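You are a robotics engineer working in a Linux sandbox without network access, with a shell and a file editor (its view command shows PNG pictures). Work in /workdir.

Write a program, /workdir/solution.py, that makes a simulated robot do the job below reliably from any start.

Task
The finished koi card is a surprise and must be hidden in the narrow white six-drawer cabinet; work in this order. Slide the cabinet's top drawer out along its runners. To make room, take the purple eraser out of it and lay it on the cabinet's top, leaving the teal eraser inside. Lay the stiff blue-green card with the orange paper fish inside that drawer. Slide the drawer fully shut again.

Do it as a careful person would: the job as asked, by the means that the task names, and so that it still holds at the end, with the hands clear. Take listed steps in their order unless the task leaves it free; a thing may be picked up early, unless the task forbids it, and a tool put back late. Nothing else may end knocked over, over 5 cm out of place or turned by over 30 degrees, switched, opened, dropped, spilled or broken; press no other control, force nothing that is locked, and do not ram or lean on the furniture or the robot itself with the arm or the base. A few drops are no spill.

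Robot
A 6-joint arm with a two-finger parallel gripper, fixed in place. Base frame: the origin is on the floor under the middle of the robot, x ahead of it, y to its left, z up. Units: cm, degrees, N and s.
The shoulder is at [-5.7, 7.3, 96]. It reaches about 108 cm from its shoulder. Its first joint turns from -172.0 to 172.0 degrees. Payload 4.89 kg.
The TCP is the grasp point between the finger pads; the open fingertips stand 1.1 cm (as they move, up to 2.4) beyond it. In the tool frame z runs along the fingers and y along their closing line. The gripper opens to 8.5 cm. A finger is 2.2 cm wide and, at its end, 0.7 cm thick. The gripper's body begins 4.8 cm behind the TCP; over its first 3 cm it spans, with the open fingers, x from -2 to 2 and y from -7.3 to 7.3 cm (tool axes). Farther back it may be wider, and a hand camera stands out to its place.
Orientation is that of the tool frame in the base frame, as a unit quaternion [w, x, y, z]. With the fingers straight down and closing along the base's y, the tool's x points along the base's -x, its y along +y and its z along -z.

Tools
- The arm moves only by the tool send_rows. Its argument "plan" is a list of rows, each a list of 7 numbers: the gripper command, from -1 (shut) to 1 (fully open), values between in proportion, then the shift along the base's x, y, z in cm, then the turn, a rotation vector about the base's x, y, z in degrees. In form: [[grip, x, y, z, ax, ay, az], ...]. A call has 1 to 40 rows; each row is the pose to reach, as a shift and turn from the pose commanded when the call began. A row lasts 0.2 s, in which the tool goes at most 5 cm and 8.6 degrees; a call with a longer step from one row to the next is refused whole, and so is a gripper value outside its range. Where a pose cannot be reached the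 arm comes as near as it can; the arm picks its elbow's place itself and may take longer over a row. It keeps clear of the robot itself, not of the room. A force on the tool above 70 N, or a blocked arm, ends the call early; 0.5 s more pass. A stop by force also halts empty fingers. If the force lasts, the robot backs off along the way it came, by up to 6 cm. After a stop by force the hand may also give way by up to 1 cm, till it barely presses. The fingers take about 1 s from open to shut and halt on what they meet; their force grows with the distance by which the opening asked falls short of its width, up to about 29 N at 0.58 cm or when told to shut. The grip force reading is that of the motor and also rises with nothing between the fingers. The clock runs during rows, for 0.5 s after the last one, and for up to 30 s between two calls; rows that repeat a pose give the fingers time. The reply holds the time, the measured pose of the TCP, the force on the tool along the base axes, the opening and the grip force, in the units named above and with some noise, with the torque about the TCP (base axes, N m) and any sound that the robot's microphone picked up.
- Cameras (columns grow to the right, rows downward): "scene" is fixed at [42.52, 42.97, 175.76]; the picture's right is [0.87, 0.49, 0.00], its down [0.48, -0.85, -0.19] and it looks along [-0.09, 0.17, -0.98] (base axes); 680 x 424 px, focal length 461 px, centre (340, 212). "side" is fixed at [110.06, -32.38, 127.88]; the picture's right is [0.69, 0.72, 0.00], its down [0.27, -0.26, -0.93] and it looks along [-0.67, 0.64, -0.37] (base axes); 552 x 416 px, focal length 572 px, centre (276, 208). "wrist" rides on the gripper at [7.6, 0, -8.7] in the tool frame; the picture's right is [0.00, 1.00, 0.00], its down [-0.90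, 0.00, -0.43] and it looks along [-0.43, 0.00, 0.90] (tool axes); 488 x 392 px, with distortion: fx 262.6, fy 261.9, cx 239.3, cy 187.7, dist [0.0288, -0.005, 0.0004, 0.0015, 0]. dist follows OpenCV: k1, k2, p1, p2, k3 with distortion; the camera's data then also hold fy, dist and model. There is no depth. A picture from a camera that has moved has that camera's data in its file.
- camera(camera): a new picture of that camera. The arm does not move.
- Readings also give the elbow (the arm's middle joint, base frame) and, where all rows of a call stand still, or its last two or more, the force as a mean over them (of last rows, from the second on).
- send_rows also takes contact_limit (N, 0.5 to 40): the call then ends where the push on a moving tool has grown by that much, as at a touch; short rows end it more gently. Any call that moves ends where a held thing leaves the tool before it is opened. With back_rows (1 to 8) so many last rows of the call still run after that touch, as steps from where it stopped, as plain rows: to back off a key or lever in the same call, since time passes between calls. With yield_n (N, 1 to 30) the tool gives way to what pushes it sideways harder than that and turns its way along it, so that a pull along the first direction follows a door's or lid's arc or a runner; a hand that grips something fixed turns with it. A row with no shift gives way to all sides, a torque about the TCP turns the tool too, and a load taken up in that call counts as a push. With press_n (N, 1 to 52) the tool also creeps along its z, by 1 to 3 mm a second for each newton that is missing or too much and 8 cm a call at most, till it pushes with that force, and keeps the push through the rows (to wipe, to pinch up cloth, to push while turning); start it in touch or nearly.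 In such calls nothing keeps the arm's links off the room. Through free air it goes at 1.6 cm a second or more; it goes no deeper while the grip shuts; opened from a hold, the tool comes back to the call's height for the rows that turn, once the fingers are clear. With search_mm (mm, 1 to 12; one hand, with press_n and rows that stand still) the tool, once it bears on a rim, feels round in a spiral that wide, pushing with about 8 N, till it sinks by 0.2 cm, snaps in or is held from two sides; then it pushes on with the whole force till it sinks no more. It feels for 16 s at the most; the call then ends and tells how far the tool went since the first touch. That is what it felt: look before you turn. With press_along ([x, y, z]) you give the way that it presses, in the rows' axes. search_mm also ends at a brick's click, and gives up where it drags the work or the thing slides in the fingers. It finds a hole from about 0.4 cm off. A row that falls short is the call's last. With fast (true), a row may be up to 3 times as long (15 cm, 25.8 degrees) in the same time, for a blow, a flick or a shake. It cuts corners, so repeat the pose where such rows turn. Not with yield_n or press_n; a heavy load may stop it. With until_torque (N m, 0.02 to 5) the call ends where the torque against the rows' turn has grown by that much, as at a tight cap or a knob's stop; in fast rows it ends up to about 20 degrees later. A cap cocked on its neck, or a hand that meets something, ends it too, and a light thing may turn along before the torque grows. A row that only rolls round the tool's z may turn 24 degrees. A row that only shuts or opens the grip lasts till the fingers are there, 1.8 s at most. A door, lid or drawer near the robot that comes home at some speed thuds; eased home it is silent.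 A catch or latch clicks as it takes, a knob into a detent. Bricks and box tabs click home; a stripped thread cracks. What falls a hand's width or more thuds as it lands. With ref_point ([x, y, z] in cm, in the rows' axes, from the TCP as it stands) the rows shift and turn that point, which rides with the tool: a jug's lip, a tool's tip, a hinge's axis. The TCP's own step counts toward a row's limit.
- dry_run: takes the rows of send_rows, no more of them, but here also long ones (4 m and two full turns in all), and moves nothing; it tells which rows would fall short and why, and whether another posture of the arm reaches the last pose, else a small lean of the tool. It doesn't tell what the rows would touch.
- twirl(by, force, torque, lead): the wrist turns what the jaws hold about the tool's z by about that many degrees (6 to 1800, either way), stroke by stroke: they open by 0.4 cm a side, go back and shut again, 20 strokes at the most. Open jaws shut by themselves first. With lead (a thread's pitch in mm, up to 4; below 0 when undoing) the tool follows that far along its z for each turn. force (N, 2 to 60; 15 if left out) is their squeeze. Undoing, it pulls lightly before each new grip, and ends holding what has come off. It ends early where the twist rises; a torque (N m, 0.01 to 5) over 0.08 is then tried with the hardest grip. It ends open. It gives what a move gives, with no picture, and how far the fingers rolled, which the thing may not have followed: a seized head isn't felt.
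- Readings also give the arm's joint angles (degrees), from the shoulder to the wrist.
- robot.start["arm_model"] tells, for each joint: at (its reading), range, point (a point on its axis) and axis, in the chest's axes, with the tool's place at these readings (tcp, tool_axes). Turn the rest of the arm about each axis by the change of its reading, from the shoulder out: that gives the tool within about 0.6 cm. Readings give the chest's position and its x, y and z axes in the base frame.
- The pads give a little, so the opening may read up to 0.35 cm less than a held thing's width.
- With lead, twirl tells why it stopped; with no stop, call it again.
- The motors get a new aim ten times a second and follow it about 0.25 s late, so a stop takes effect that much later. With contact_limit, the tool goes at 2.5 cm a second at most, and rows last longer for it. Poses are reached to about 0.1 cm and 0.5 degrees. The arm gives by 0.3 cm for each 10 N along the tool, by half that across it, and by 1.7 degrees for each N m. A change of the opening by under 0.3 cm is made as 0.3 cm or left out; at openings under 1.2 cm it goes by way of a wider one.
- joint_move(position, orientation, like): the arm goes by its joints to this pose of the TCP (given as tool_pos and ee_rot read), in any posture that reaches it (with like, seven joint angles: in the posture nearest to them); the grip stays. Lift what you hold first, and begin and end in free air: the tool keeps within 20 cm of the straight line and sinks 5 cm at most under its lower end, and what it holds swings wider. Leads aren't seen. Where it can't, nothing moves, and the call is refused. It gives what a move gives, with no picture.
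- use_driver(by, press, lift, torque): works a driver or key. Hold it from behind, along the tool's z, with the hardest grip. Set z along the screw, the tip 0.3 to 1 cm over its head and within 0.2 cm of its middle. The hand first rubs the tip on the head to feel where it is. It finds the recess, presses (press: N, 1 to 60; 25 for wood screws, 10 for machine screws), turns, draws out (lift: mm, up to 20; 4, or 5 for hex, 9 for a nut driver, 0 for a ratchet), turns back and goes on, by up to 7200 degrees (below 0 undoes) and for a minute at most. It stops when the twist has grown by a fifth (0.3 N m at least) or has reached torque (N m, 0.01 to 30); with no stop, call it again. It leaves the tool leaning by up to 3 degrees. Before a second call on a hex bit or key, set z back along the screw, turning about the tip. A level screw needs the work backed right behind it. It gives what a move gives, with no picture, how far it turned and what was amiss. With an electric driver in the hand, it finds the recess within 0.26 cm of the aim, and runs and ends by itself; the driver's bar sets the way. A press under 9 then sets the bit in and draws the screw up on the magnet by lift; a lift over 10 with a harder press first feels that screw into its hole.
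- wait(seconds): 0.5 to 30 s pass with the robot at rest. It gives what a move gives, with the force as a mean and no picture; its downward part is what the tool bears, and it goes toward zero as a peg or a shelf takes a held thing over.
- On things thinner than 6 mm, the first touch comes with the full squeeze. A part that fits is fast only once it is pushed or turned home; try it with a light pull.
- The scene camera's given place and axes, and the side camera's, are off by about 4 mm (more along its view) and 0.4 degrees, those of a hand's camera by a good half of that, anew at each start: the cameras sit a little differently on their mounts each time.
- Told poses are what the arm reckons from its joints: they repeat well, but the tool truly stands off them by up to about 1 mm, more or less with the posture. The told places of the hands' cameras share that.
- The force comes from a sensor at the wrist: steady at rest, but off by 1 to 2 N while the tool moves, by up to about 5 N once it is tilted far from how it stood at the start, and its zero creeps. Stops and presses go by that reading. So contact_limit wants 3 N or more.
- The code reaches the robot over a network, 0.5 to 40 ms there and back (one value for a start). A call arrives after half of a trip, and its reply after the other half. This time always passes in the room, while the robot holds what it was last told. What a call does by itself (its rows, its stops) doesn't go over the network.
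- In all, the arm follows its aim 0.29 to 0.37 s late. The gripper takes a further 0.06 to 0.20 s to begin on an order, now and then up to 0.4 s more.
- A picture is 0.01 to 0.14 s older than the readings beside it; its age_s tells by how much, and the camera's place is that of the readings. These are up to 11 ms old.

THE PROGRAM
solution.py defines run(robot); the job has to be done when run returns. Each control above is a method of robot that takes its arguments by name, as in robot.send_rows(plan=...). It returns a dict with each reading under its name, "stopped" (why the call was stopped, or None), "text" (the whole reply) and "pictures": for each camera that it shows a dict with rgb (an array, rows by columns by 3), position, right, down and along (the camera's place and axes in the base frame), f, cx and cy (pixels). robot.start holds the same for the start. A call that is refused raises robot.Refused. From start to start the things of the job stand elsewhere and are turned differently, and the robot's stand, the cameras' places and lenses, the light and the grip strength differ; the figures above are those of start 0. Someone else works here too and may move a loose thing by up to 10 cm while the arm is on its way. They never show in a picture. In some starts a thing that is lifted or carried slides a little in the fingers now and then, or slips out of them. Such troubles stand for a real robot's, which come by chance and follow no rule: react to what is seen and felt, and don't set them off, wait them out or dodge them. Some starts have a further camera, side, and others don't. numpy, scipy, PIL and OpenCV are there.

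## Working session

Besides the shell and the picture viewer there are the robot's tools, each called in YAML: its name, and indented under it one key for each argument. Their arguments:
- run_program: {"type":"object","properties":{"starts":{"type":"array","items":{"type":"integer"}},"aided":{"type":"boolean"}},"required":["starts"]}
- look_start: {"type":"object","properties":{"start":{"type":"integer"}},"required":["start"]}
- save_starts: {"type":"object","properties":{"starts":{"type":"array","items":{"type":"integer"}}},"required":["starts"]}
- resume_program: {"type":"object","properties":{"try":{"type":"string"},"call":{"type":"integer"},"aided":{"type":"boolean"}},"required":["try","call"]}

Start 0 reads:
time_s: 0.0
tool_pos: [19.02, 45.97, 99.68]
ee_rot: [0.001, 0.001, 1.0, 0.0]
force: [0.0, 0.0, 0.0]
moment: [0.0, 0.0, 0.0]
gripper_width: 8.51
finger_force: 0.1
joint angles: [57.9, -0.7, 0.0, 112.6, 111.9, 90.1, 58.1]
elbow: [5.1, -0.1, 138.51]
chest position: [0.01, 0.0, 96.02]
chest axes: [[1.0, 0.0, 0.0], [0.0, 1.0, 0.0], [0.0, 0.0, 1.0]]
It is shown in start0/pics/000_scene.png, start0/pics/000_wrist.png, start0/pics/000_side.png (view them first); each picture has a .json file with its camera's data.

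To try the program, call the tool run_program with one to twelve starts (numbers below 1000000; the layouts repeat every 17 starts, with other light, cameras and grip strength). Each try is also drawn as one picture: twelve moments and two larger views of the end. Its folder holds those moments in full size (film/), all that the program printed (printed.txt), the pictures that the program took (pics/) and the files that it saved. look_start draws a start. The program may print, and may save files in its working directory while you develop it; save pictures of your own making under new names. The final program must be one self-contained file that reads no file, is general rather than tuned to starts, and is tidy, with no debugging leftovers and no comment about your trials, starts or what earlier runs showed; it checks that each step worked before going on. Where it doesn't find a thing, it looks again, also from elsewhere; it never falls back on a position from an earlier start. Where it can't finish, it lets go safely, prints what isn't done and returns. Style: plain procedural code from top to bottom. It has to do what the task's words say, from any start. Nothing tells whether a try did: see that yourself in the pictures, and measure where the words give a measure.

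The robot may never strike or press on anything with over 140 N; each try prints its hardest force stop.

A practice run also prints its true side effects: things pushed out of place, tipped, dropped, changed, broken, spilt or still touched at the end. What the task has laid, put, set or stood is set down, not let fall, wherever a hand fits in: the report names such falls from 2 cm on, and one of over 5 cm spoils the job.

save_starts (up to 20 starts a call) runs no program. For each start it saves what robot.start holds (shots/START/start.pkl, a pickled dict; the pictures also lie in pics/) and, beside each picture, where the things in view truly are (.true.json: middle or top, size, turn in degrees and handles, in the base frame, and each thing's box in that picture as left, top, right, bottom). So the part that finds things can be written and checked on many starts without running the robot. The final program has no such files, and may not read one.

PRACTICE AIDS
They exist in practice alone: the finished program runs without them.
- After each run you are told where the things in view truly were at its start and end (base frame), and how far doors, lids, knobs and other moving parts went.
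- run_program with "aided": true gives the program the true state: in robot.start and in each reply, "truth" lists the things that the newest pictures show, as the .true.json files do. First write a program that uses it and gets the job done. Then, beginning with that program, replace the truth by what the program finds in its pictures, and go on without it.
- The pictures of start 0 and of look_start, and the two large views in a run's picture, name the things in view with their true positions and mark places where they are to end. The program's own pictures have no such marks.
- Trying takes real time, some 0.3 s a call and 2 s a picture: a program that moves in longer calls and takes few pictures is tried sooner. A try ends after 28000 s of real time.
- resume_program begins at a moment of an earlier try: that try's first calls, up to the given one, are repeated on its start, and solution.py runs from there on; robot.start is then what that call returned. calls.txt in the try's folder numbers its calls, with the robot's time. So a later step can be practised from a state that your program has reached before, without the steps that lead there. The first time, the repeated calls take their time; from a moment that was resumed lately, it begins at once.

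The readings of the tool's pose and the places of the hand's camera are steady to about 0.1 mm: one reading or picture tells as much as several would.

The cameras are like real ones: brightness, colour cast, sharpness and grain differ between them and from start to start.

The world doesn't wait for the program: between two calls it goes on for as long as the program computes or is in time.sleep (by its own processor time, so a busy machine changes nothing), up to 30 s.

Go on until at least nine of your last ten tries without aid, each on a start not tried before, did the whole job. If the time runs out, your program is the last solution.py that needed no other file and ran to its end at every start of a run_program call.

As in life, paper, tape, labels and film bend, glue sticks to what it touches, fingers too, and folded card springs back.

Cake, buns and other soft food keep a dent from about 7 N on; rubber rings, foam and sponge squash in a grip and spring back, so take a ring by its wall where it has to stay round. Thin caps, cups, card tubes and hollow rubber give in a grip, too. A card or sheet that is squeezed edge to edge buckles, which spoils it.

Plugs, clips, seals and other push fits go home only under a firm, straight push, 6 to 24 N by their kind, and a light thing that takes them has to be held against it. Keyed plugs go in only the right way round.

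```bash
cd /workdir; ls -laR . | head -50; cat start0/pics/*.json
```

```text
.:
total 16
drwxr-xr-x  4 agent agent 4096 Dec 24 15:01 .
drwxr-xr-x 22 root  root  4096 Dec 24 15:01 ..
drwxr-xr-x  2 agent agent 4096 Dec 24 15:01 pics
drwxr-xr-x  3 agent agent 4096 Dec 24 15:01 start0

./pics:
total 8
drwxr-xr-x 2 agent agent 4096 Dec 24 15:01 .
drwxr-xr-x 4 agent agent 4096 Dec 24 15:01 ..

./start0:
total 12
drwxr-xr-x 3 agent agent 4096 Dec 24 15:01 .
drwxr-xr-x 4 agent agent 4096 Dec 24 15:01 ..
drwxr-xr-x 2 agent agent 4096 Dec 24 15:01 pics

./start0/pics:
total 916
drwxr-xr-x 2 agent agent   4096 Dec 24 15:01 .
drwxr-xr-x 3 agent agent   4096 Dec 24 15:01 ..
-rw-r--r-- 1 agent agent    195 Jan  1  1970 000_scene.json
-rw-r--r-- 1 agent agent 403279 Jan  1  1970 000_scene.png
-rw-r--r-- 1 agent agent    197 Jan  1  1970 000_side.json
-rw-r--r-- 1 agent agent 276766 Jan  1  1970 000_side.png
-rw-r--r-- 1 agent agent    270 Jan  1  1970 000_wrist.json
-rw-r--r-- 1 agent agent 231361 Jan  1  1970 000_wrist.png
{"position": [42.52, 42.97, 175.76], "right": [0.8703, 0.4925, 0.0], "down": [0.4833, -0.8541, -0.1922], "along": [-0.0946, 0.1673, -0.9814], "f": 461.4, "cx": 340.0, "cy": 212.0, "age_s": 0.038}{"position": [110.06, -32.38, 127.88], "right": [0.6914, 0.7224, 0.0], "down": [0.2707, -0.2591, -0.9271], "along": [-0.6698, 0.6411, -0.3748], "f": 571.5, "cx": 276.0, "cy": 208.0, "age_s": 0.028}{"position": [11.5, 46.08, 108.42], "right": [0.0004, 1.0, -0.0014], "down": [0.9019, 0.0002, 0.4319], "along": [0.4319, -0.0014, -0.9019], "f": 262.6, "cx": 239.3, "cy": 187.7, "fy": 261.9, "dist": [0.0288, -0.005, 0.0004, 0.0015, 0], "model": "radial", "age_s": 0.039}
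```

View /workdir/start0/pics/000_scene.png

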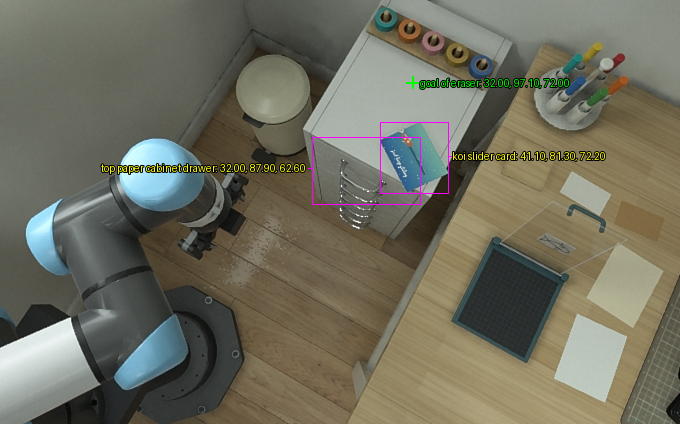

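View /workdir/start0/pics/000_wrist.png

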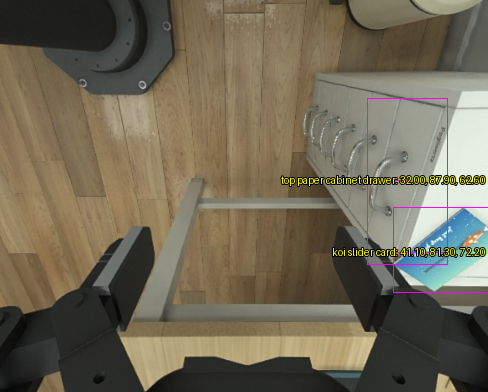

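View /workdir/start0/pics/000_side.png

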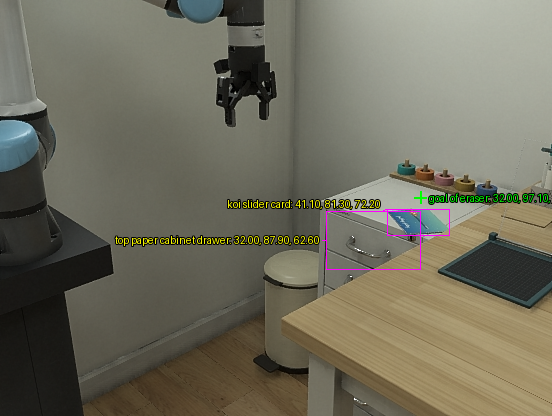

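save_starts:
  starts: [0,1,2,3,4,5,6,7,8,9,10,11,12,13,14,15,16]

```text
shots/0: start.pkl, pics/000_scene.true.json, pics/000_wrist.true.json, pics/000_side.true.json
shots/1: start.pkl, pics/000_scene.true.json, pics/000_wrist.true.json, pics/000_side.true.json
shots/2: start.pkl, pics/000_scene.true.json, pics/000_wrist.true.json, pics/000_side.true.json
shots/3: start.pkl, pics/000_scene.true.json, pics/000_wrist.true.json, pics/000_side.true.json
shots/4: start.pkl, pics/000_scene.true.json, pics/000_wrist.true.json, pics/000_side.true.json
shots/5: start.pkl, pics/000_scene.true.json, pics/000_wrist.true.json, pics/000_side.true.json
shots/6: start.pkl, pics/000_scene.true.json, pics/000_wrist.true.json, pics/000_side.true.json
shots/7: start.pkl, pics/000_scene.true.json, pics/000_wrist.true.json, pics/000_side.true.json
shots/8: start.pkl, pics/000_scene.true.json, pics/000_wrist.true.json, pics/000_side.true.json
shots/9: start.pkl, pics/000_scene.true.json, pics/000_wrist.true.json, pics/000_side.true.json
shots/10: start.pkl, pics/000_scene.true.json, pics/000_wrist.true.json, pics/000_side.true.json
shots/11: start.pkl, pics/000_scene.true.json, pics/000_wrist.true.json, pics/000_side.true.json
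shots/12: start.pkl, pics/000_scene.true.json, pics/000_wrist.true.json, pics/000_side.true.json
shots/13: start.pkl, pics/000_scene.true.json, pics/000_wrist.true.json, pics/000_side.true.json
shots/14: start.pkl, pics/000_scene.true.json, pics/000_wrist.true.json, pics/000_side.true.json
shots/15: start.pkl, pics/000_scene.true.json, pics/000_wrist.true.json, pics/000_side.true.json
shots/16: start.pkl, pics/000_scene.true.json, pics/000_wrist.true.json, pics/000_side.true.json
```

```bash
cd /workdir; ls -R shots | head -40; nproc; free -g; python3 -c "import cv2, scipy, numpy; print(cv2.__version__, scipy.__version__, numpy.__version__)"; python3 --version; pip list 2>/dev/null
```

```text
shots:
0
1
10
11
12
13
14
15
16
2
3
4
5
6
7
8
9

shots/0:
pics
start.pkl

shots/0/pics:
000_scene.json
000_scene.png
000_scene.true.json
000_side.json
000_side.png
000_side.true.json
000_wrist.json
000_wrist.png
000_wrist.true.json

shots/1:
pics
start.pkl

shots/1/pics:
000_scene.json
2
               total        used        free      shared  buff/cache   available
Mem:               3           0           3           0           0           3
Swap:              0           0           0
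4.12.0 1.16.1 2.3.5
Python 3.13.15
```

```bash
cd /workdir; cat shots/0/pics/000_scene.true.json; echo; cat shots/0/pics/000_wrist.true.json; echo; python3 -c "
import pickle
s=pickle.load(open('shots/0/start.pkl','rb'))
for k,v in s.items():
    if k=='pictures':
        for c,p in v.items(): print(c,{a:(b if a!='rgb' else b.shape) for a,b in p.items()})
    else: print(k,':',v)
"
```

```text
{"time_s": 0.0, "things": [{"name": "top paper cabinet drawer", "centre": [32.0, 87.9, 62.6], "handles": [[32.0, 70.6, 64.4]], "moves": "slides", "axis": [0.0, -1.0, 0.0], "now": 0.0, "shut_open": [0.0, 36.5], "box": [312, 137, 420, 204]}, {"name": "paper cabinet top", "top": [32.0, 97.1, 72.0], "size": [31.6, 42.6], "yaw": 0.0}, {"name": "koi slider card", "centre": [41.1, 81.3, 72.2], "size": [14.0, 10.8, 0.4], "yaw": -35.0, "tilt": 0, "foot_top_z": [72.0, 72.3], "box": [380, 122, 448, 193]}]}
{"time_s": 0.0, "things": [{"name": "top paper cabinet drawer", "centre": [32.0, 87.9, 62.6], "handles": [[32.0, 70.6, 64.4]], "moves": "slides", "axis": [0.0, -1.0, 0.0], "now": 0.0, "shut_open": [0.0, 36.5], "box": [367, 98, 447, 264]}, {"name": "paper cabinet top", "top": [32.0, 97.1, 72.0], "size": [31.6, 42.6], "yaw": 0.0}, {"name": "koi slider card", "centre": [41.1, 81.3, 72.2], "size": [14.0, 10.8, 0.4], "yaw": -35.0, "tilt": 0, "foot_top_z": [72.0, 72.3], "box": [393, 207, 499, 292]}]}
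stopped : None
text : time_s: 0.0
tool_pos: [19.02, 45.97, 99.68]
ee_rot: [0.001, 0.001, 1.0, 0.0]
force: [0.0, 0.0, 0.0]
moment: [0.0, 0.0, 0.0]
gripper_width: 8.51
finger_force: 0.1
joint angles: [57.9, -0.7, 0.0, 112.6, 111.9, 90.1, 58.1]
elbow: [5.1, -0.1, 138.51]
chest position: [0.01, 0.0, 96.02]
chest axes: [[1.0, 0.0, 0.0], [0.0, 1.0, 0.0], [0.0, 0.0, 1.0]]
time_s : 0.0
tool_pos : [19.02, 45.97, 99.68]
ee_rot : [0.001, 0.001, 1.0, 0.0]
force : [0.0, 0.0, 0.0]
moment : [0.0, 0.0, 0.0]
gripper_width : 8.51
finger_force : 0.1
joint angles : [57.9, -0.7, 0.0, 112.6, 111.9, 90.1, 58.1]
elbow : [5.1, -0.1, 138.51]
chest position : [0.01, 0.0, 96.02]
chest axes : [[1.0, 0.0, 0.0], [0.0, 1.0, 0.0], [0.0, 0.0, 1.0]]
scene {'position': array([ 42.52,  42.97, 175.76]), 'right': array([0.8703, 0.4925, 0.    ]), 'down': array([ 0.4833, -0.8541, -0.1922]), 'along': array([-0.0946,  0.1673, -0.9814]), 'f': 461.4, 'cx': 340.0, 'cy': 212.0, 'age_s': 0.038, 'rgb': (424, 680, 3)}
wrist {'position': array([ 11.5 ,  46.08, 108.42]), 'right': array([ 4.0e-04,  1.0e+00, -1.4e-03]), 'down': array([9.019e-01, 2.000e-04, 4.319e-01]), 'along': array([ 0.4319, -0.0014, -0.9019]), 'f': 262.6, 'cx': 239.3, 'cy': 187.7, 'fy': 261.9, 'dist': array([ 0.0288, -0.005 ,  0.0004,  0.0015,  0.    ]), 'model': 'radial', 'age_s': 0.039, 'rgb': (392, 488, 3)}
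side {'position': array([110.06, -32.38, 127.88]), 'right': array([0.6914, 0.7224, 0.    ]), 'down': array([ 0.2707, -0.2591, -0.9271]), 'along': array([-0.6698,  0.6411, -0.3748]), 'f': 571.5, 'cx': 276.0, 'cy': 208.0, 'age_s': 0.028, 'rgb': (416, 552, 3)}
arm_model : {'at': [57.94, -0.68, 0.0, 112.57, 111.93, 90.06, 58.06], 'range': [[-170.0, 170.0], [-95.0, 112.0], [0.0, 0.0], [2.0, 164.0], [-66.0, 273.0], [-170.0, 170.0], [-175.0, 175.0]], 'point': [[6.0, 0.0, 0.0], [-5.7, 7.32, 0.0], [-5.7, 7.32, 0.0], [5.14, -0.06, 42.5], [24.45, 30.77, 27.88], [13.68, 37.51, 27.88], [19.0, 45.99, 17.89]], 'axis': [[0.0, 0.0, 1.0], [-0.8475, 0.5308, 0.0], [0.0, 0.0, 0.0], [-0.8475, 0.5308, 0.0], [0.8475, -0.5308, 0.0], [-0.5308, -0.8475, -0.0007], [0.0013, 0.0, -1.0]], 'slides': [False, False, False, False, False, False, False], 'tcp': [19.02, 45.99, 3.68], 'tool_axes': [[-1.0, 0.002, -0.0013], [0.002, 1.0, 0.0001], [0.0013, 0.0, -1.0]]}
```

```bash
cd /workdir; python3 -c "
import pickle,json
for i in range(17):
    s=pickle.load(open(f'shots/{i}/start.pkl','rb'))
    print(i, s['tool_pos'], s['ee_rot'], s.get('chest position'), s.get('chest_position'), [(c,p['rgb'].shape,round(p['f']),p['position']) for c,p in s['pictures'].items()])
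    for t in json.load(open(f'shots/{i}/pics/000_scene.true.json')): print('    ',t)
" | cut -c1-420
```

```text
0 [19.02, 45.97, 99.68] [0.001, 0.001, 1.0, 0.0] [0.01, 0.0, 96.02] None [('scene', (424, 680, 3), 461, array([ 42.52,  42.97, 175.76])), ('wrist', (392, 488, 3), 263, array([ 11.5 ,  46.08, 108.42])), ('side', (416, 552, 3), 572, array([110.06, -32.38, 127.88]))]
     time_s
     things
1 [6.3, 60.02, 97.2] [0.0, 0.0, 1.0, 0.0] [-0.0, 0.02, 96.02] None [('scene', (424, 680, 3), 538, array([ 53.01,  46.08, 177.66])), ('wrist', (392, 488, 3), 263, array([ -1.38,  60.05, 105.99])), ('side', (416, 552, 3), 572, array([ 69.47, -28.48,  99.65]))]
     time_s
     things
2 [15.66, 40.42, 99.69] [0.0, 0.0, 1.0, 0.0] [0.01, 0.01, 96.01] None [('scene', (424, 680, 3), 408, array([ 43.5 ,  40.26, 178.3 ])), ('wrist', (392, 488, 3), 263, array([  8.  ,  40.51, 108.46])), ('side', (416, 552, 3), 483, array([ 90.66, -15.83, 108.98]))]
     time_s
     things
3 [52.58, 19.39, 97.53] [0.0, 0.0, 1.0, 0.0] [0.01, -0.02, 96.01] None [('scene', (424, 680, 3), 464, array([ 25.68,  42.46, 176.09])), ('wrist', (392, 488, 3), 263, array([ 44.91,  19.35, 106.31])), ('side', (416, 552, 3), 455, array([ 94.82, -12.25, 115.58]))]
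     time_s
     things
4 [37.78, 38.92, 95.49] [0.0, 0.0, 1.0, 0.0] [-0.01, -0.0, 96.0] None [('scene', (424, 680, 3), 564, array([  6.41,  52.31, 177.92])), ('wrist', (392, 488, 3), 263, array([ 30.26,  38.94, 104.22])), ('side', (416, 552, 3), 516, array([ 82.44, -22.23, 101.54]))]
     time_s
     things
5 [15.22, 55.58, 99.03] [0.0, 0.0, 1.0, 0.0] [0.02, -0.01, 96.0] None [('scene', (424, 680, 3), 526, array([ 49.82,  53.95, 179.87])), ('wrist', (392, 488, 3), 263, array([  7.54,  55.61, 107.78])), ('side', (416, 552, 3), 572, array([104.77, -47.58, 118.04]))]
     time_s
     things
6 [43.58, 25.4, 94.04] [-0.001, 0.001, 1.0, 0.0] [-0.01, 0.02, 96.01] None [('scene', (424, 680, 3), 542, array([ 61.7 , -11.76, 175.46])), ('wrist', (392, 488, 3), 263, array([ 36.08,  25.48, 102.8 ])), ('side', (416, 552, 3), 572, array([  58.09, -108.55,  116.14]))]
     time_s
     things
7 [52.4, 19.92, 99.63] [0.0, 0.0, 1.0, 0.0] [-0.01, -0.02, 95.99] None [('scene', (424, 680, 3), 522, array([ 61.96,  54.62, 175.19])), ('wrist', (392, 488, 3), 263, array([ 44.89,  19.86, 108.37])), ('side', (416, 552, 3), 563, array([ 70.56, -25.48, 108.94]))]
     time_s
     things
8 [51.46, 25.28, 96.35] [0.001, -0.001, 1.0, 0.0] [0.04, 0.02, 95.99] None [('scene', (424, 680, 3), 549, array([ 22.54,  69.41, 179.68])), ('wrist', (392, 488, 3), 263, array([ 43.95,  25.32, 105.1 ])), ('side', (416, 552, 3), 547, array([101.53,  -0.84, 118.93]))]
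     time_s
     things
9 [51.34, 22.55, 92.66] [0.0, 0.0, 1.0, 0.0] [0.02, -0.0, 95.99] None [('scene', (424, 680, 3), 514, array([ 20.48,  63.58, 176.82])), ('wrist', (392, 488, 3), 263, array([ 43.69,  22.59, 101.42])), ('side', (416, 552, 3), 552, array([ 90.92,  -9.75, 105.53]))]
     time_s
     things
10 [27.64, 50.23, 96.63] [0.0, -0.001, 1.0, 0.0] [0.01, 0.01, 95.99] None [('scene', (424, 680, 3), 430, array([ 36.31,  60.32, 180.68])), ('wrist', (392, 488, 3), 263, array([ 19.99,  50.28, 105.38])), ('side', (416, 552, 3), 525, array([ 80.21, -17.4 , 106.22]))]
     time_s
     things
11 [51.22, 22.8, 98.05] [0.0, 0.0, 1.0, 0.0] [-0.01, 0.01, 96.0] None [('scene', (424, 680, 3), 539, array([ 54.1 ,  67.22, 175.83])), ('wrist', (392, 488, 3), 263, array([ 43.54,  22.77, 106.8 ])), ('side', (416, 552, 3), 572, array([ 68.92, -22.99, 102.03]))]
     time_s
     things
12 [30.66, 31.06, 95.47] [0.0, 0.0, 1.0, 0.0] [0.02, 0.0, 96.0] None [('scene', (424, 680, 3), 539, array([ 11.83,  52.63, 179.77])), ('wrist', (392, 488, 3), 263, array([ 23.09,  30.93, 104.24])), ('side', (416, 552, 3), 482, array([ 84.48, -20.15, 109.9 ]))]
     time_s
     things
13 [38.28, 42.52, 90.25] [0.0, -0.001, 1.0, 0.0] [0.01, -0.0, 96.01] None [('scene', (424, 680, 3), 496, array([  7.54,  39.16, 175.16])), ('wrist', (392, 488, 3), 263, array([30.76, 42.6 , 98.98])), ('side', (416, 552, 3), 548, array([ 96.95,  -2.58, 121.41]))]
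     time_s
     things
14 [-0.52, 47.02, 97.41] [0.0, 0.0, 1.0, -0.001] [-0.01, 0.02, 95.98] None [('scene', (424, 680, 3), 582, array([ 50.13,  34.56, 214.69])), ('wrist', (392, 488, 3), 263, array([ -7.98,  46.98, 106.16])), ('side', (416, 552, 3), 482, array([ 87.95, -14.37, 114.13]))]
     time_s
     things
15 [32.96, 33.03, 90.62] [0.0, 0.0, 1.0, 0.0] [0.0, -0.0, 95.99] None [('scene', (424, 680, 3), 506, array([  9.57,  66.08, 175.69])), ('wrist', (392, 488, 3), 263, array([25.3 , 33.11, 99.4 ])), ('side', (416, 552, 3), 529, array([ 78.09, -18.59, 101.92]))]
     time_s
     things
16 [50.74, 23.82, 94.34] [0.0, 0.0, 1.0, 0.0] [0.02, -0.0, 96.01] None [('scene', (424, 680, 3), 445, array([ 26.64,  48.2 , 176.85])), ('wrist', (392, 488, 3), 263, array([ 43.13,  23.78, 103.09])), ('side', (416, 552, 3), 486, array([ 84.04, -20.32, 113.77]))]
     time_s
     things
```

```bash
cd /workdir; python3 -c "
import pickle,json
for i in range(17):
    d={}
    for c in ['scene','wrist','side']:
        for t in json.load(open(f'shots/{i}/pics/000_{c}.true.json'))['things']: d[t['name']]=t
    print(i)
    for t in d.values():
        t.pop('box',None); print('    ',t)
" | cut -c1-420
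python3 -c "
import cv2,numpy as np
for c in ['scene','wrist','side']:
  ims=[cv2.imread(f'shots/{i}/pics/000_{c}.png') for i in range(17)]
  for i,im in enumerate(ims): cv2.putText(im,str(i),(5,25),0,0.9,(0,0,255),2)
  ims.append(ims[0]*0)
  for k in range(2):
    s=ims[9*k:9*k+9]
    cv2.imwrite(f'pics/m_{c}{k}.png',np.vstack([np.hstack(s[3*r:3*r+3]) for r in range(3)]))
"
```

```text
0
     {'name': 'top paper cabinet drawer', 'centre': [32.0, 87.9, 62.6], 'handles': [[32.0, 70.6, 64.4]], 'moves': 'slides', 'axis': [0.0, -1.0, 0.0], 'now': 0.0, 'shut_open': [0.0, 36.5]}
     {'name': 'paper cabinet top', 'top': [32.0, 97.1, 72.0], 'size': [31.6, 42.6], 'yaw': 0.0}
     {'name': 'koi slider card', 'centre': [41.1, 81.3, 72.2], 'size': [14.0, 10.8, 0.4], 'yaw': -35.0, 'tilt': 0, 'foot_top_z': [72.0, 72.3]}
1
     {'name': 'top paper cabinet drawer', 'centre': [32.0, 82.9, 62.6], 'handles': [[32.0, 65.6, 64.4]], 'moves': 'slides', 'axis': [0.0, -1.0, 0.0], 'now': 0.0, 'shut_open': [0.0, 36.5]}
     {'name': 'paper cabinet top', 'top': [32.0, 92.1, 72.0], 'size': [31.6, 42.6], 'yaw': 0.0}
     {'name': 'koi slider card', 'centre': [28.0, 84.7, 72.2], 'size': [14.0, 10.8, 0.4], 'yaw': -124.0, 'tilt': 0, 'foot_top_z': [72.0, 72.3]}
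     {'name': 'paper koi', 'centre': [30.6, 87.9, 72.5], 'moves': 'slides', 'axis': [-0.56, -0.83, 0.0], 'now': 0.0, 'shut_open': [0.0, 8.6]}
2
     {'name': 'top paper cabinet drawer', 'centre': [37.0, 82.9, 62.6], 'handles': [[37.0, 65.6, 64.4]], 'moves': 'slides', 'axis': [0.0, -1.0, 0.0], 'now': 0.0, 'shut_open': [0.0, 36.5]}
     {'name': 'paper cabinet top', 'top': [37.0, 92.1, 72.0], 'size': [31.6, 42.6], 'yaw': 0.0}
     {'name': 'koi slider card', 'centre': [42.7, 75.4, 72.2], 'size': [14.0, 10.8, 0.4], 'yaw': 96.0, 'tilt': 0, 'foot_top_z': [72.0, 72.3]}
3
     {'name': 'top paper cabinet drawer', 'centre': [32.0, 77.9, 62.6], 'handles': [[32.0, 60.6, 64.4]], 'moves': 'slides', 'axis': [0.0, -1.0, 0.0], 'now': 0.0, 'shut_open': [0.0, 36.5]}
     {'name': 'paper cabinet top', 'top': [32.0, 87.1, 72.0], 'size': [31.6, 42.6], 'yaw': 0.0}
     {'name': 'koi slider card', 'centre': [27.8, 83.8, 72.2], 'size': [14.0, 10.8, 0.4], 'yaw': -70.0, 'tilt': 0, 'foot_top_z': [72.0, 72.3]}
     {'name': 'stamp platform', 'centre': [72.5, 51.5, 79.1], 'size': [17.0, 20.0, 2.2], 'yaw': 0.0, 'tilt': 0, 'foot_top_z': [78.0, 80.2]}
4
     {'name': 'top paper cabinet drawer', 'centre': [32.0, 82.9, 62.6], 'handles': [[32.0, 65.6, 64.4]], 'moves': 'slides', 'axis': [0.0, -1.0, 0.0], 'now': 0.0, 'shut_open': [0.0, 36.5]}
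     {'name': 'paper cabinet top', 'top': [32.0, 92.1, 72.0], 'size': [31.6, 42.6], 'yaw': 0.0}
     {'name': 'koi slider card', 'centre': [21.8, 85.1, 72.2], 'size': [14.0, 10.8, 0.4], 'yaw': 2.0, 'tilt': 0, 'foot_top_z': [72.0, 72.3]}
     {'name': 'stamp platform', 'centre': [72.5, 56.5, 79.1], 'size': [17.0, 20.0, 2.2], 'yaw': 0.0, 'tilt': 0, 'foot_top_z': [78.0, 80.2]}
5
     {'name': 'top paper cabinet drawer', 'centre': [37.0, 82.9, 62.6], 'handles': [[37.0, 65.6, 64.4]], 'moves': 'slides', 'axis': [0.0, -1.0, 0.0], 'now': 0.0, 'shut_open': [0.0, 36.5]}
     {'name': 'paper cabinet top', 'top': [37.0, 92.1, 72.0], 'size': [31.6, 42.6], 'yaw': 0.0}
     {'name': 'koi slider card', 'centre': [34.3, 85.1, 72.2], 'size': [14.0, 10.8, 0.4], 'yaw': -3.0, 'tilt': 0, 'foot_top_z': [72.0, 72.3]}
     {'name': 'paper koi', 'centre': [30.2, 85.7, 72.5], 'moves': 'slides', 'axis': [1.0, -0.05, 0.0], 'now': 0.0, 'shut_open': [0.0, 8.6]}
6
     {'name': 'top paper cabinet drawer', 'centre': [81.3, 36.0, 62.6], 'handles': [[69.0, 23.8, 64.4]], 'moves': 'slides', 'axis': [-0.71, -0.71, 0.0], 'now': 0.0, 'shut_open': [0.0, 36.5]}
     {'name': 'paper cabinet top', 'top': [87.8, 42.5, 72.0], 'size': [31.6, 42.6], 'yaw': -45.0}
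     {'name': 'koi slider card', 'centre': [79.5, 29.3, 72.2], 'size': [14.0, 10.8, 0.4], 'yaw': -107.0, 'tilt': 0, 'foot_top_z': [72.0, 72.3]}
     {'name': 'paper koi', 'centre': [81.1, 33.2, 72.5], 'moves': 'slides', 'axis': [-0.28, -0.96, 0.0], 'now': 0.0, 'shut_open': [0.0, 8.6]}
7
     {'name': 'top paper cabinet drawer', 'centre': [27.0, 82.9, 62.6], 'handles': [[27.0, 65.6, 64.4]], 'moves': 'slides', 'axis': [0.0, -1.0, 0.0], 'now': 0.0, 'shut_open': [0.0, 36.5]}
     {'name': 'paper cabinet top', 'top': [27.0, 92.1, 72.0], 'size': [31.6, 42.6], 'yaw': 0.0}
     {'name': 'koi slider card', 'centre': [36.7, 77.6, 72.2], 'size': [14.0, 10.8, 0.4], 'yaw': -117.0, 'tilt': 0, 'foot_top_z': [72.0, 72.3]}
8
     {'name': 'top paper cabinet drawer', 'centre': [32.0, 82.9, 62.6], 'handles': [[32.0, 65.6, 64.4]], 'moves': 'slides', 'axis': [0.0, -1.0, 0.0], 'now': 0.0, 'shut_open': [0.0, 36.5]}
     {'name': 'paper cabinet top', 'top': [32.0, 92.1, 72.0], 'size': [31.6, 42.6], 'yaw': 0.0}
     {'name': 'koi slider card', 'centre': [25.6, 78.4, 72.2], 'size': [14.0, 10.8, 0.4], 'yaw': 167.0, 'tilt': 0, 'foot_top_z': [72.0, 72.3]}
     {'name': 'stamp platform', 'centre': [72.5, 56.5, 79.1], 'size': [17.0, 20.0, 2.2], 'yaw': 0.0, 'tilt': 0, 'foot_top_z': [78.0, 80.2]}
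9
     {'name': 'top paper cabinet drawer', 'centre': [32.0, 87.9, 62.6], 'handles': [[32.0, 70.6, 64.4]], 'moves': 'slides', 'axis': [0.0, -1.0, 0.0], 'now': 0.0, 'shut_open': [0.0, 36.5]}
     {'name': 'paper cabinet top', 'top': [32.0, 97.1, 72.0], 'size': [31.6, 42.6], 'yaw': 0.0}
     {'name': 'koi slider card', 'centre': [37.1, 84.4, 72.2], 'size': [14.0, 10.8, 0.4], 'yaw': 101.0, 'tilt': 0, 'foot_top_z': [72.0, 72.3]}
10
     {'name': 'top paper cabinet drawer', 'centre': [32.0, 87.9, 62.6], 'handles': [[32.0, 70.6, 64.4]], 'moves': 'slides', 'axis': [0.0, -1.0, 0.0], 'now': 0.0, 'shut_open': [0.0, 36.5]}
     {'name': 'paper cabinet top', 'top': [32.0, 97.1, 72.0], 'size': [31.6, 42.6], 'yaw': 0.0}
     {'name': 'koi slider card', 'centre': [31.9, 91.9, 72.2], 'size': [14.0, 10.8, 0.4], 'yaw': -154.0, 'tilt': 0, 'foot_top_z': [72.0, 72.3]}
11
     {'name': 'top paper cabinet drawer', 'centre': [32.0, 87.9, 62.6], 'handles': [[32.0, 70.6, 64.4]], 'moves': 'slides', 'axis': [0.0, -1.0, 0.0], 'now': 0.0, 'shut_open': [0.0, 36.5]}
     {'name': 'paper cabinet top', 'top': [32.0, 97.1, 72.0], 'size': [31.6, 42.6], 'yaw': 0.0}
     {'name': 'koi slider card', 'centre': [43.2, 93.7, 72.2], 'size': [14.0, 10.8, 0.4], 'yaw': -65.0, 'tilt': 0, 'foot_top_z': [72.0, 72.3]}
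12
     {'name': 'top paper cabinet drawer', 'centre': [27.0, 77.9, 62.6], 'handles': [[27.0, 60.6, 64.4]], 'moves': 'slides', 'axis': [0.0, -1.0, 0.0], 'now': 0.0, 'shut_open': [0.0, 36.5]}
     {'name': 'paper cabinet top', 'top': [27.0, 87.1, 72.0], 'size': [31.6, 42.6], 'yaw': 0.0}
     {'name': 'koi slider card', 'centre': [22.1, 72.2, 72.2], 'size': [14.0, 10.8, 0.4], 'yaw': -104.0, 'tilt': 0, 'foot_top_z': [72.0, 72.3]}
13
     {'name': 'top paper cabinet drawer', 'centre': [32.0, 82.9, 62.6], 'handles': [[32.0, 65.6, 64.4]], 'moves': 'slides', 'axis': [0.0, -1.0, 0.0], 'now': 0.0, 'shut_open': [0.0, 36.5]}
     {'name': 'paper cabinet top', 'top': [32.0, 92.1, 72.0], 'size': [31.6, 42.6], 'yaw': 0.0}
     {'name': 'koi slider card', 'centre': [30.7, 76.0, 72.2], 'size': [14.0, 10.8, 0.4], 'yaw': -67.0, 'tilt': 0, 'foot_top_z': [72.0, 72.3]}
     {'name': 'stamp platform', 'centre': [72.5, 56.5, 79.1], 'size': [17.0, 20.0, 2.2], 'yaw': 0.0, 'tilt': 0, 'foot_top_z': [78.0, 80.2]}
     {'name': 'paper koi', 'centre': [29.4, 79.9, 72.5], 'moves': 'slides', 'axis': [0.4, -0.92, 0.0], 'now': 0.0, 'shut_open': [0.0, 8.6]}
     {'name': 'stamp platform lid', 'centre': [72.5, 68.4, 89.4], 'handles': [[72.5, 72.9, 96.9]], 'moves': 'turns', 'axis': [-1.0, 0.0, 0.0], 'pivot': [72.5, 65.7, 79.5], 'now': 105.0, 'shut_open': [-1.0, 105.0]}
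14
     {'name': 'top paper cabinet drawer', 'centre': [37.0, 82.9, 62.6], 'handles': [[37.0, 65.6, 64.4]], 'moves': 'slides', 'axis': [0.0, -1.0, 0.0], 'now': 0.0, 'shut_open': [0.0, 36.5]}
     {'name': 'paper cabinet top', 'top': [37.0, 92.1, 72.0], 'size': [31.6, 42.6], 'yaw': 0.0}
     {'name': 'koi slider card', 'centre': [40.8, 81.5, 72.2], 'size': [14.0, 10.8, 0.4], 'yaw': 67.0, 'tilt': 0, 'foot_top_z': [72.0, 72.3]}
15
     {'name': 'top paper cabinet drawer', 'centre': [32.0, 87.9, 62.6], 'handles': [[32.0, 70.6, 64.4]], 'moves': 'slides', 'axis': [0.0, -1.0, 0.0], 'now': 0.0, 'shut_open': [0.0, 36.5]}
     {'name': 'paper cabinet top', 'top': [32.0, 97.1, 72.0], 'size': [31.6, 42.6], 'yaw': 0.0}
     {'name': 'koi slider card', 'centre': [32.4, 89.0, 72.2], 'size': [14.0, 10.8, 0.4], 'yaw': 10.0, 'tilt': 0, 'foot_top_z': [72.0, 72.3]}
16
     {'name': 'top paper cabinet drawer', 'centre': [32.0, 77.9, 62.6], 'handles': [[32.0, 60.6, 64.4]], 'moves': 'slides', 'axis': [0.0, -1.0, 0.0], 'now': 0.0, 'shut_open': [0.0, 36.5]}
     {'name': 'paper cabinet top', 'top': [32.0, 87.1, 72.0], 'size': [31.6, 42.6], 'yaw': 0.0}
     {'name': 'koi slider card', 'centre': [42.8, 70.7, 72.2], 'size': [14.0, 10.8, 0.4], 'yaw': 0.0, 'tilt': 0, 'foot_top_z': [72.0, 72.3]}
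     {'name': 'stamp platform', 'centre': [72.5, 51.5, 79.1], 'size': [17.0, 20.0, 2.2], 'yaw': 0.0, 'tilt': 0, 'foot_top_z': [78.0, 80.2]}
```

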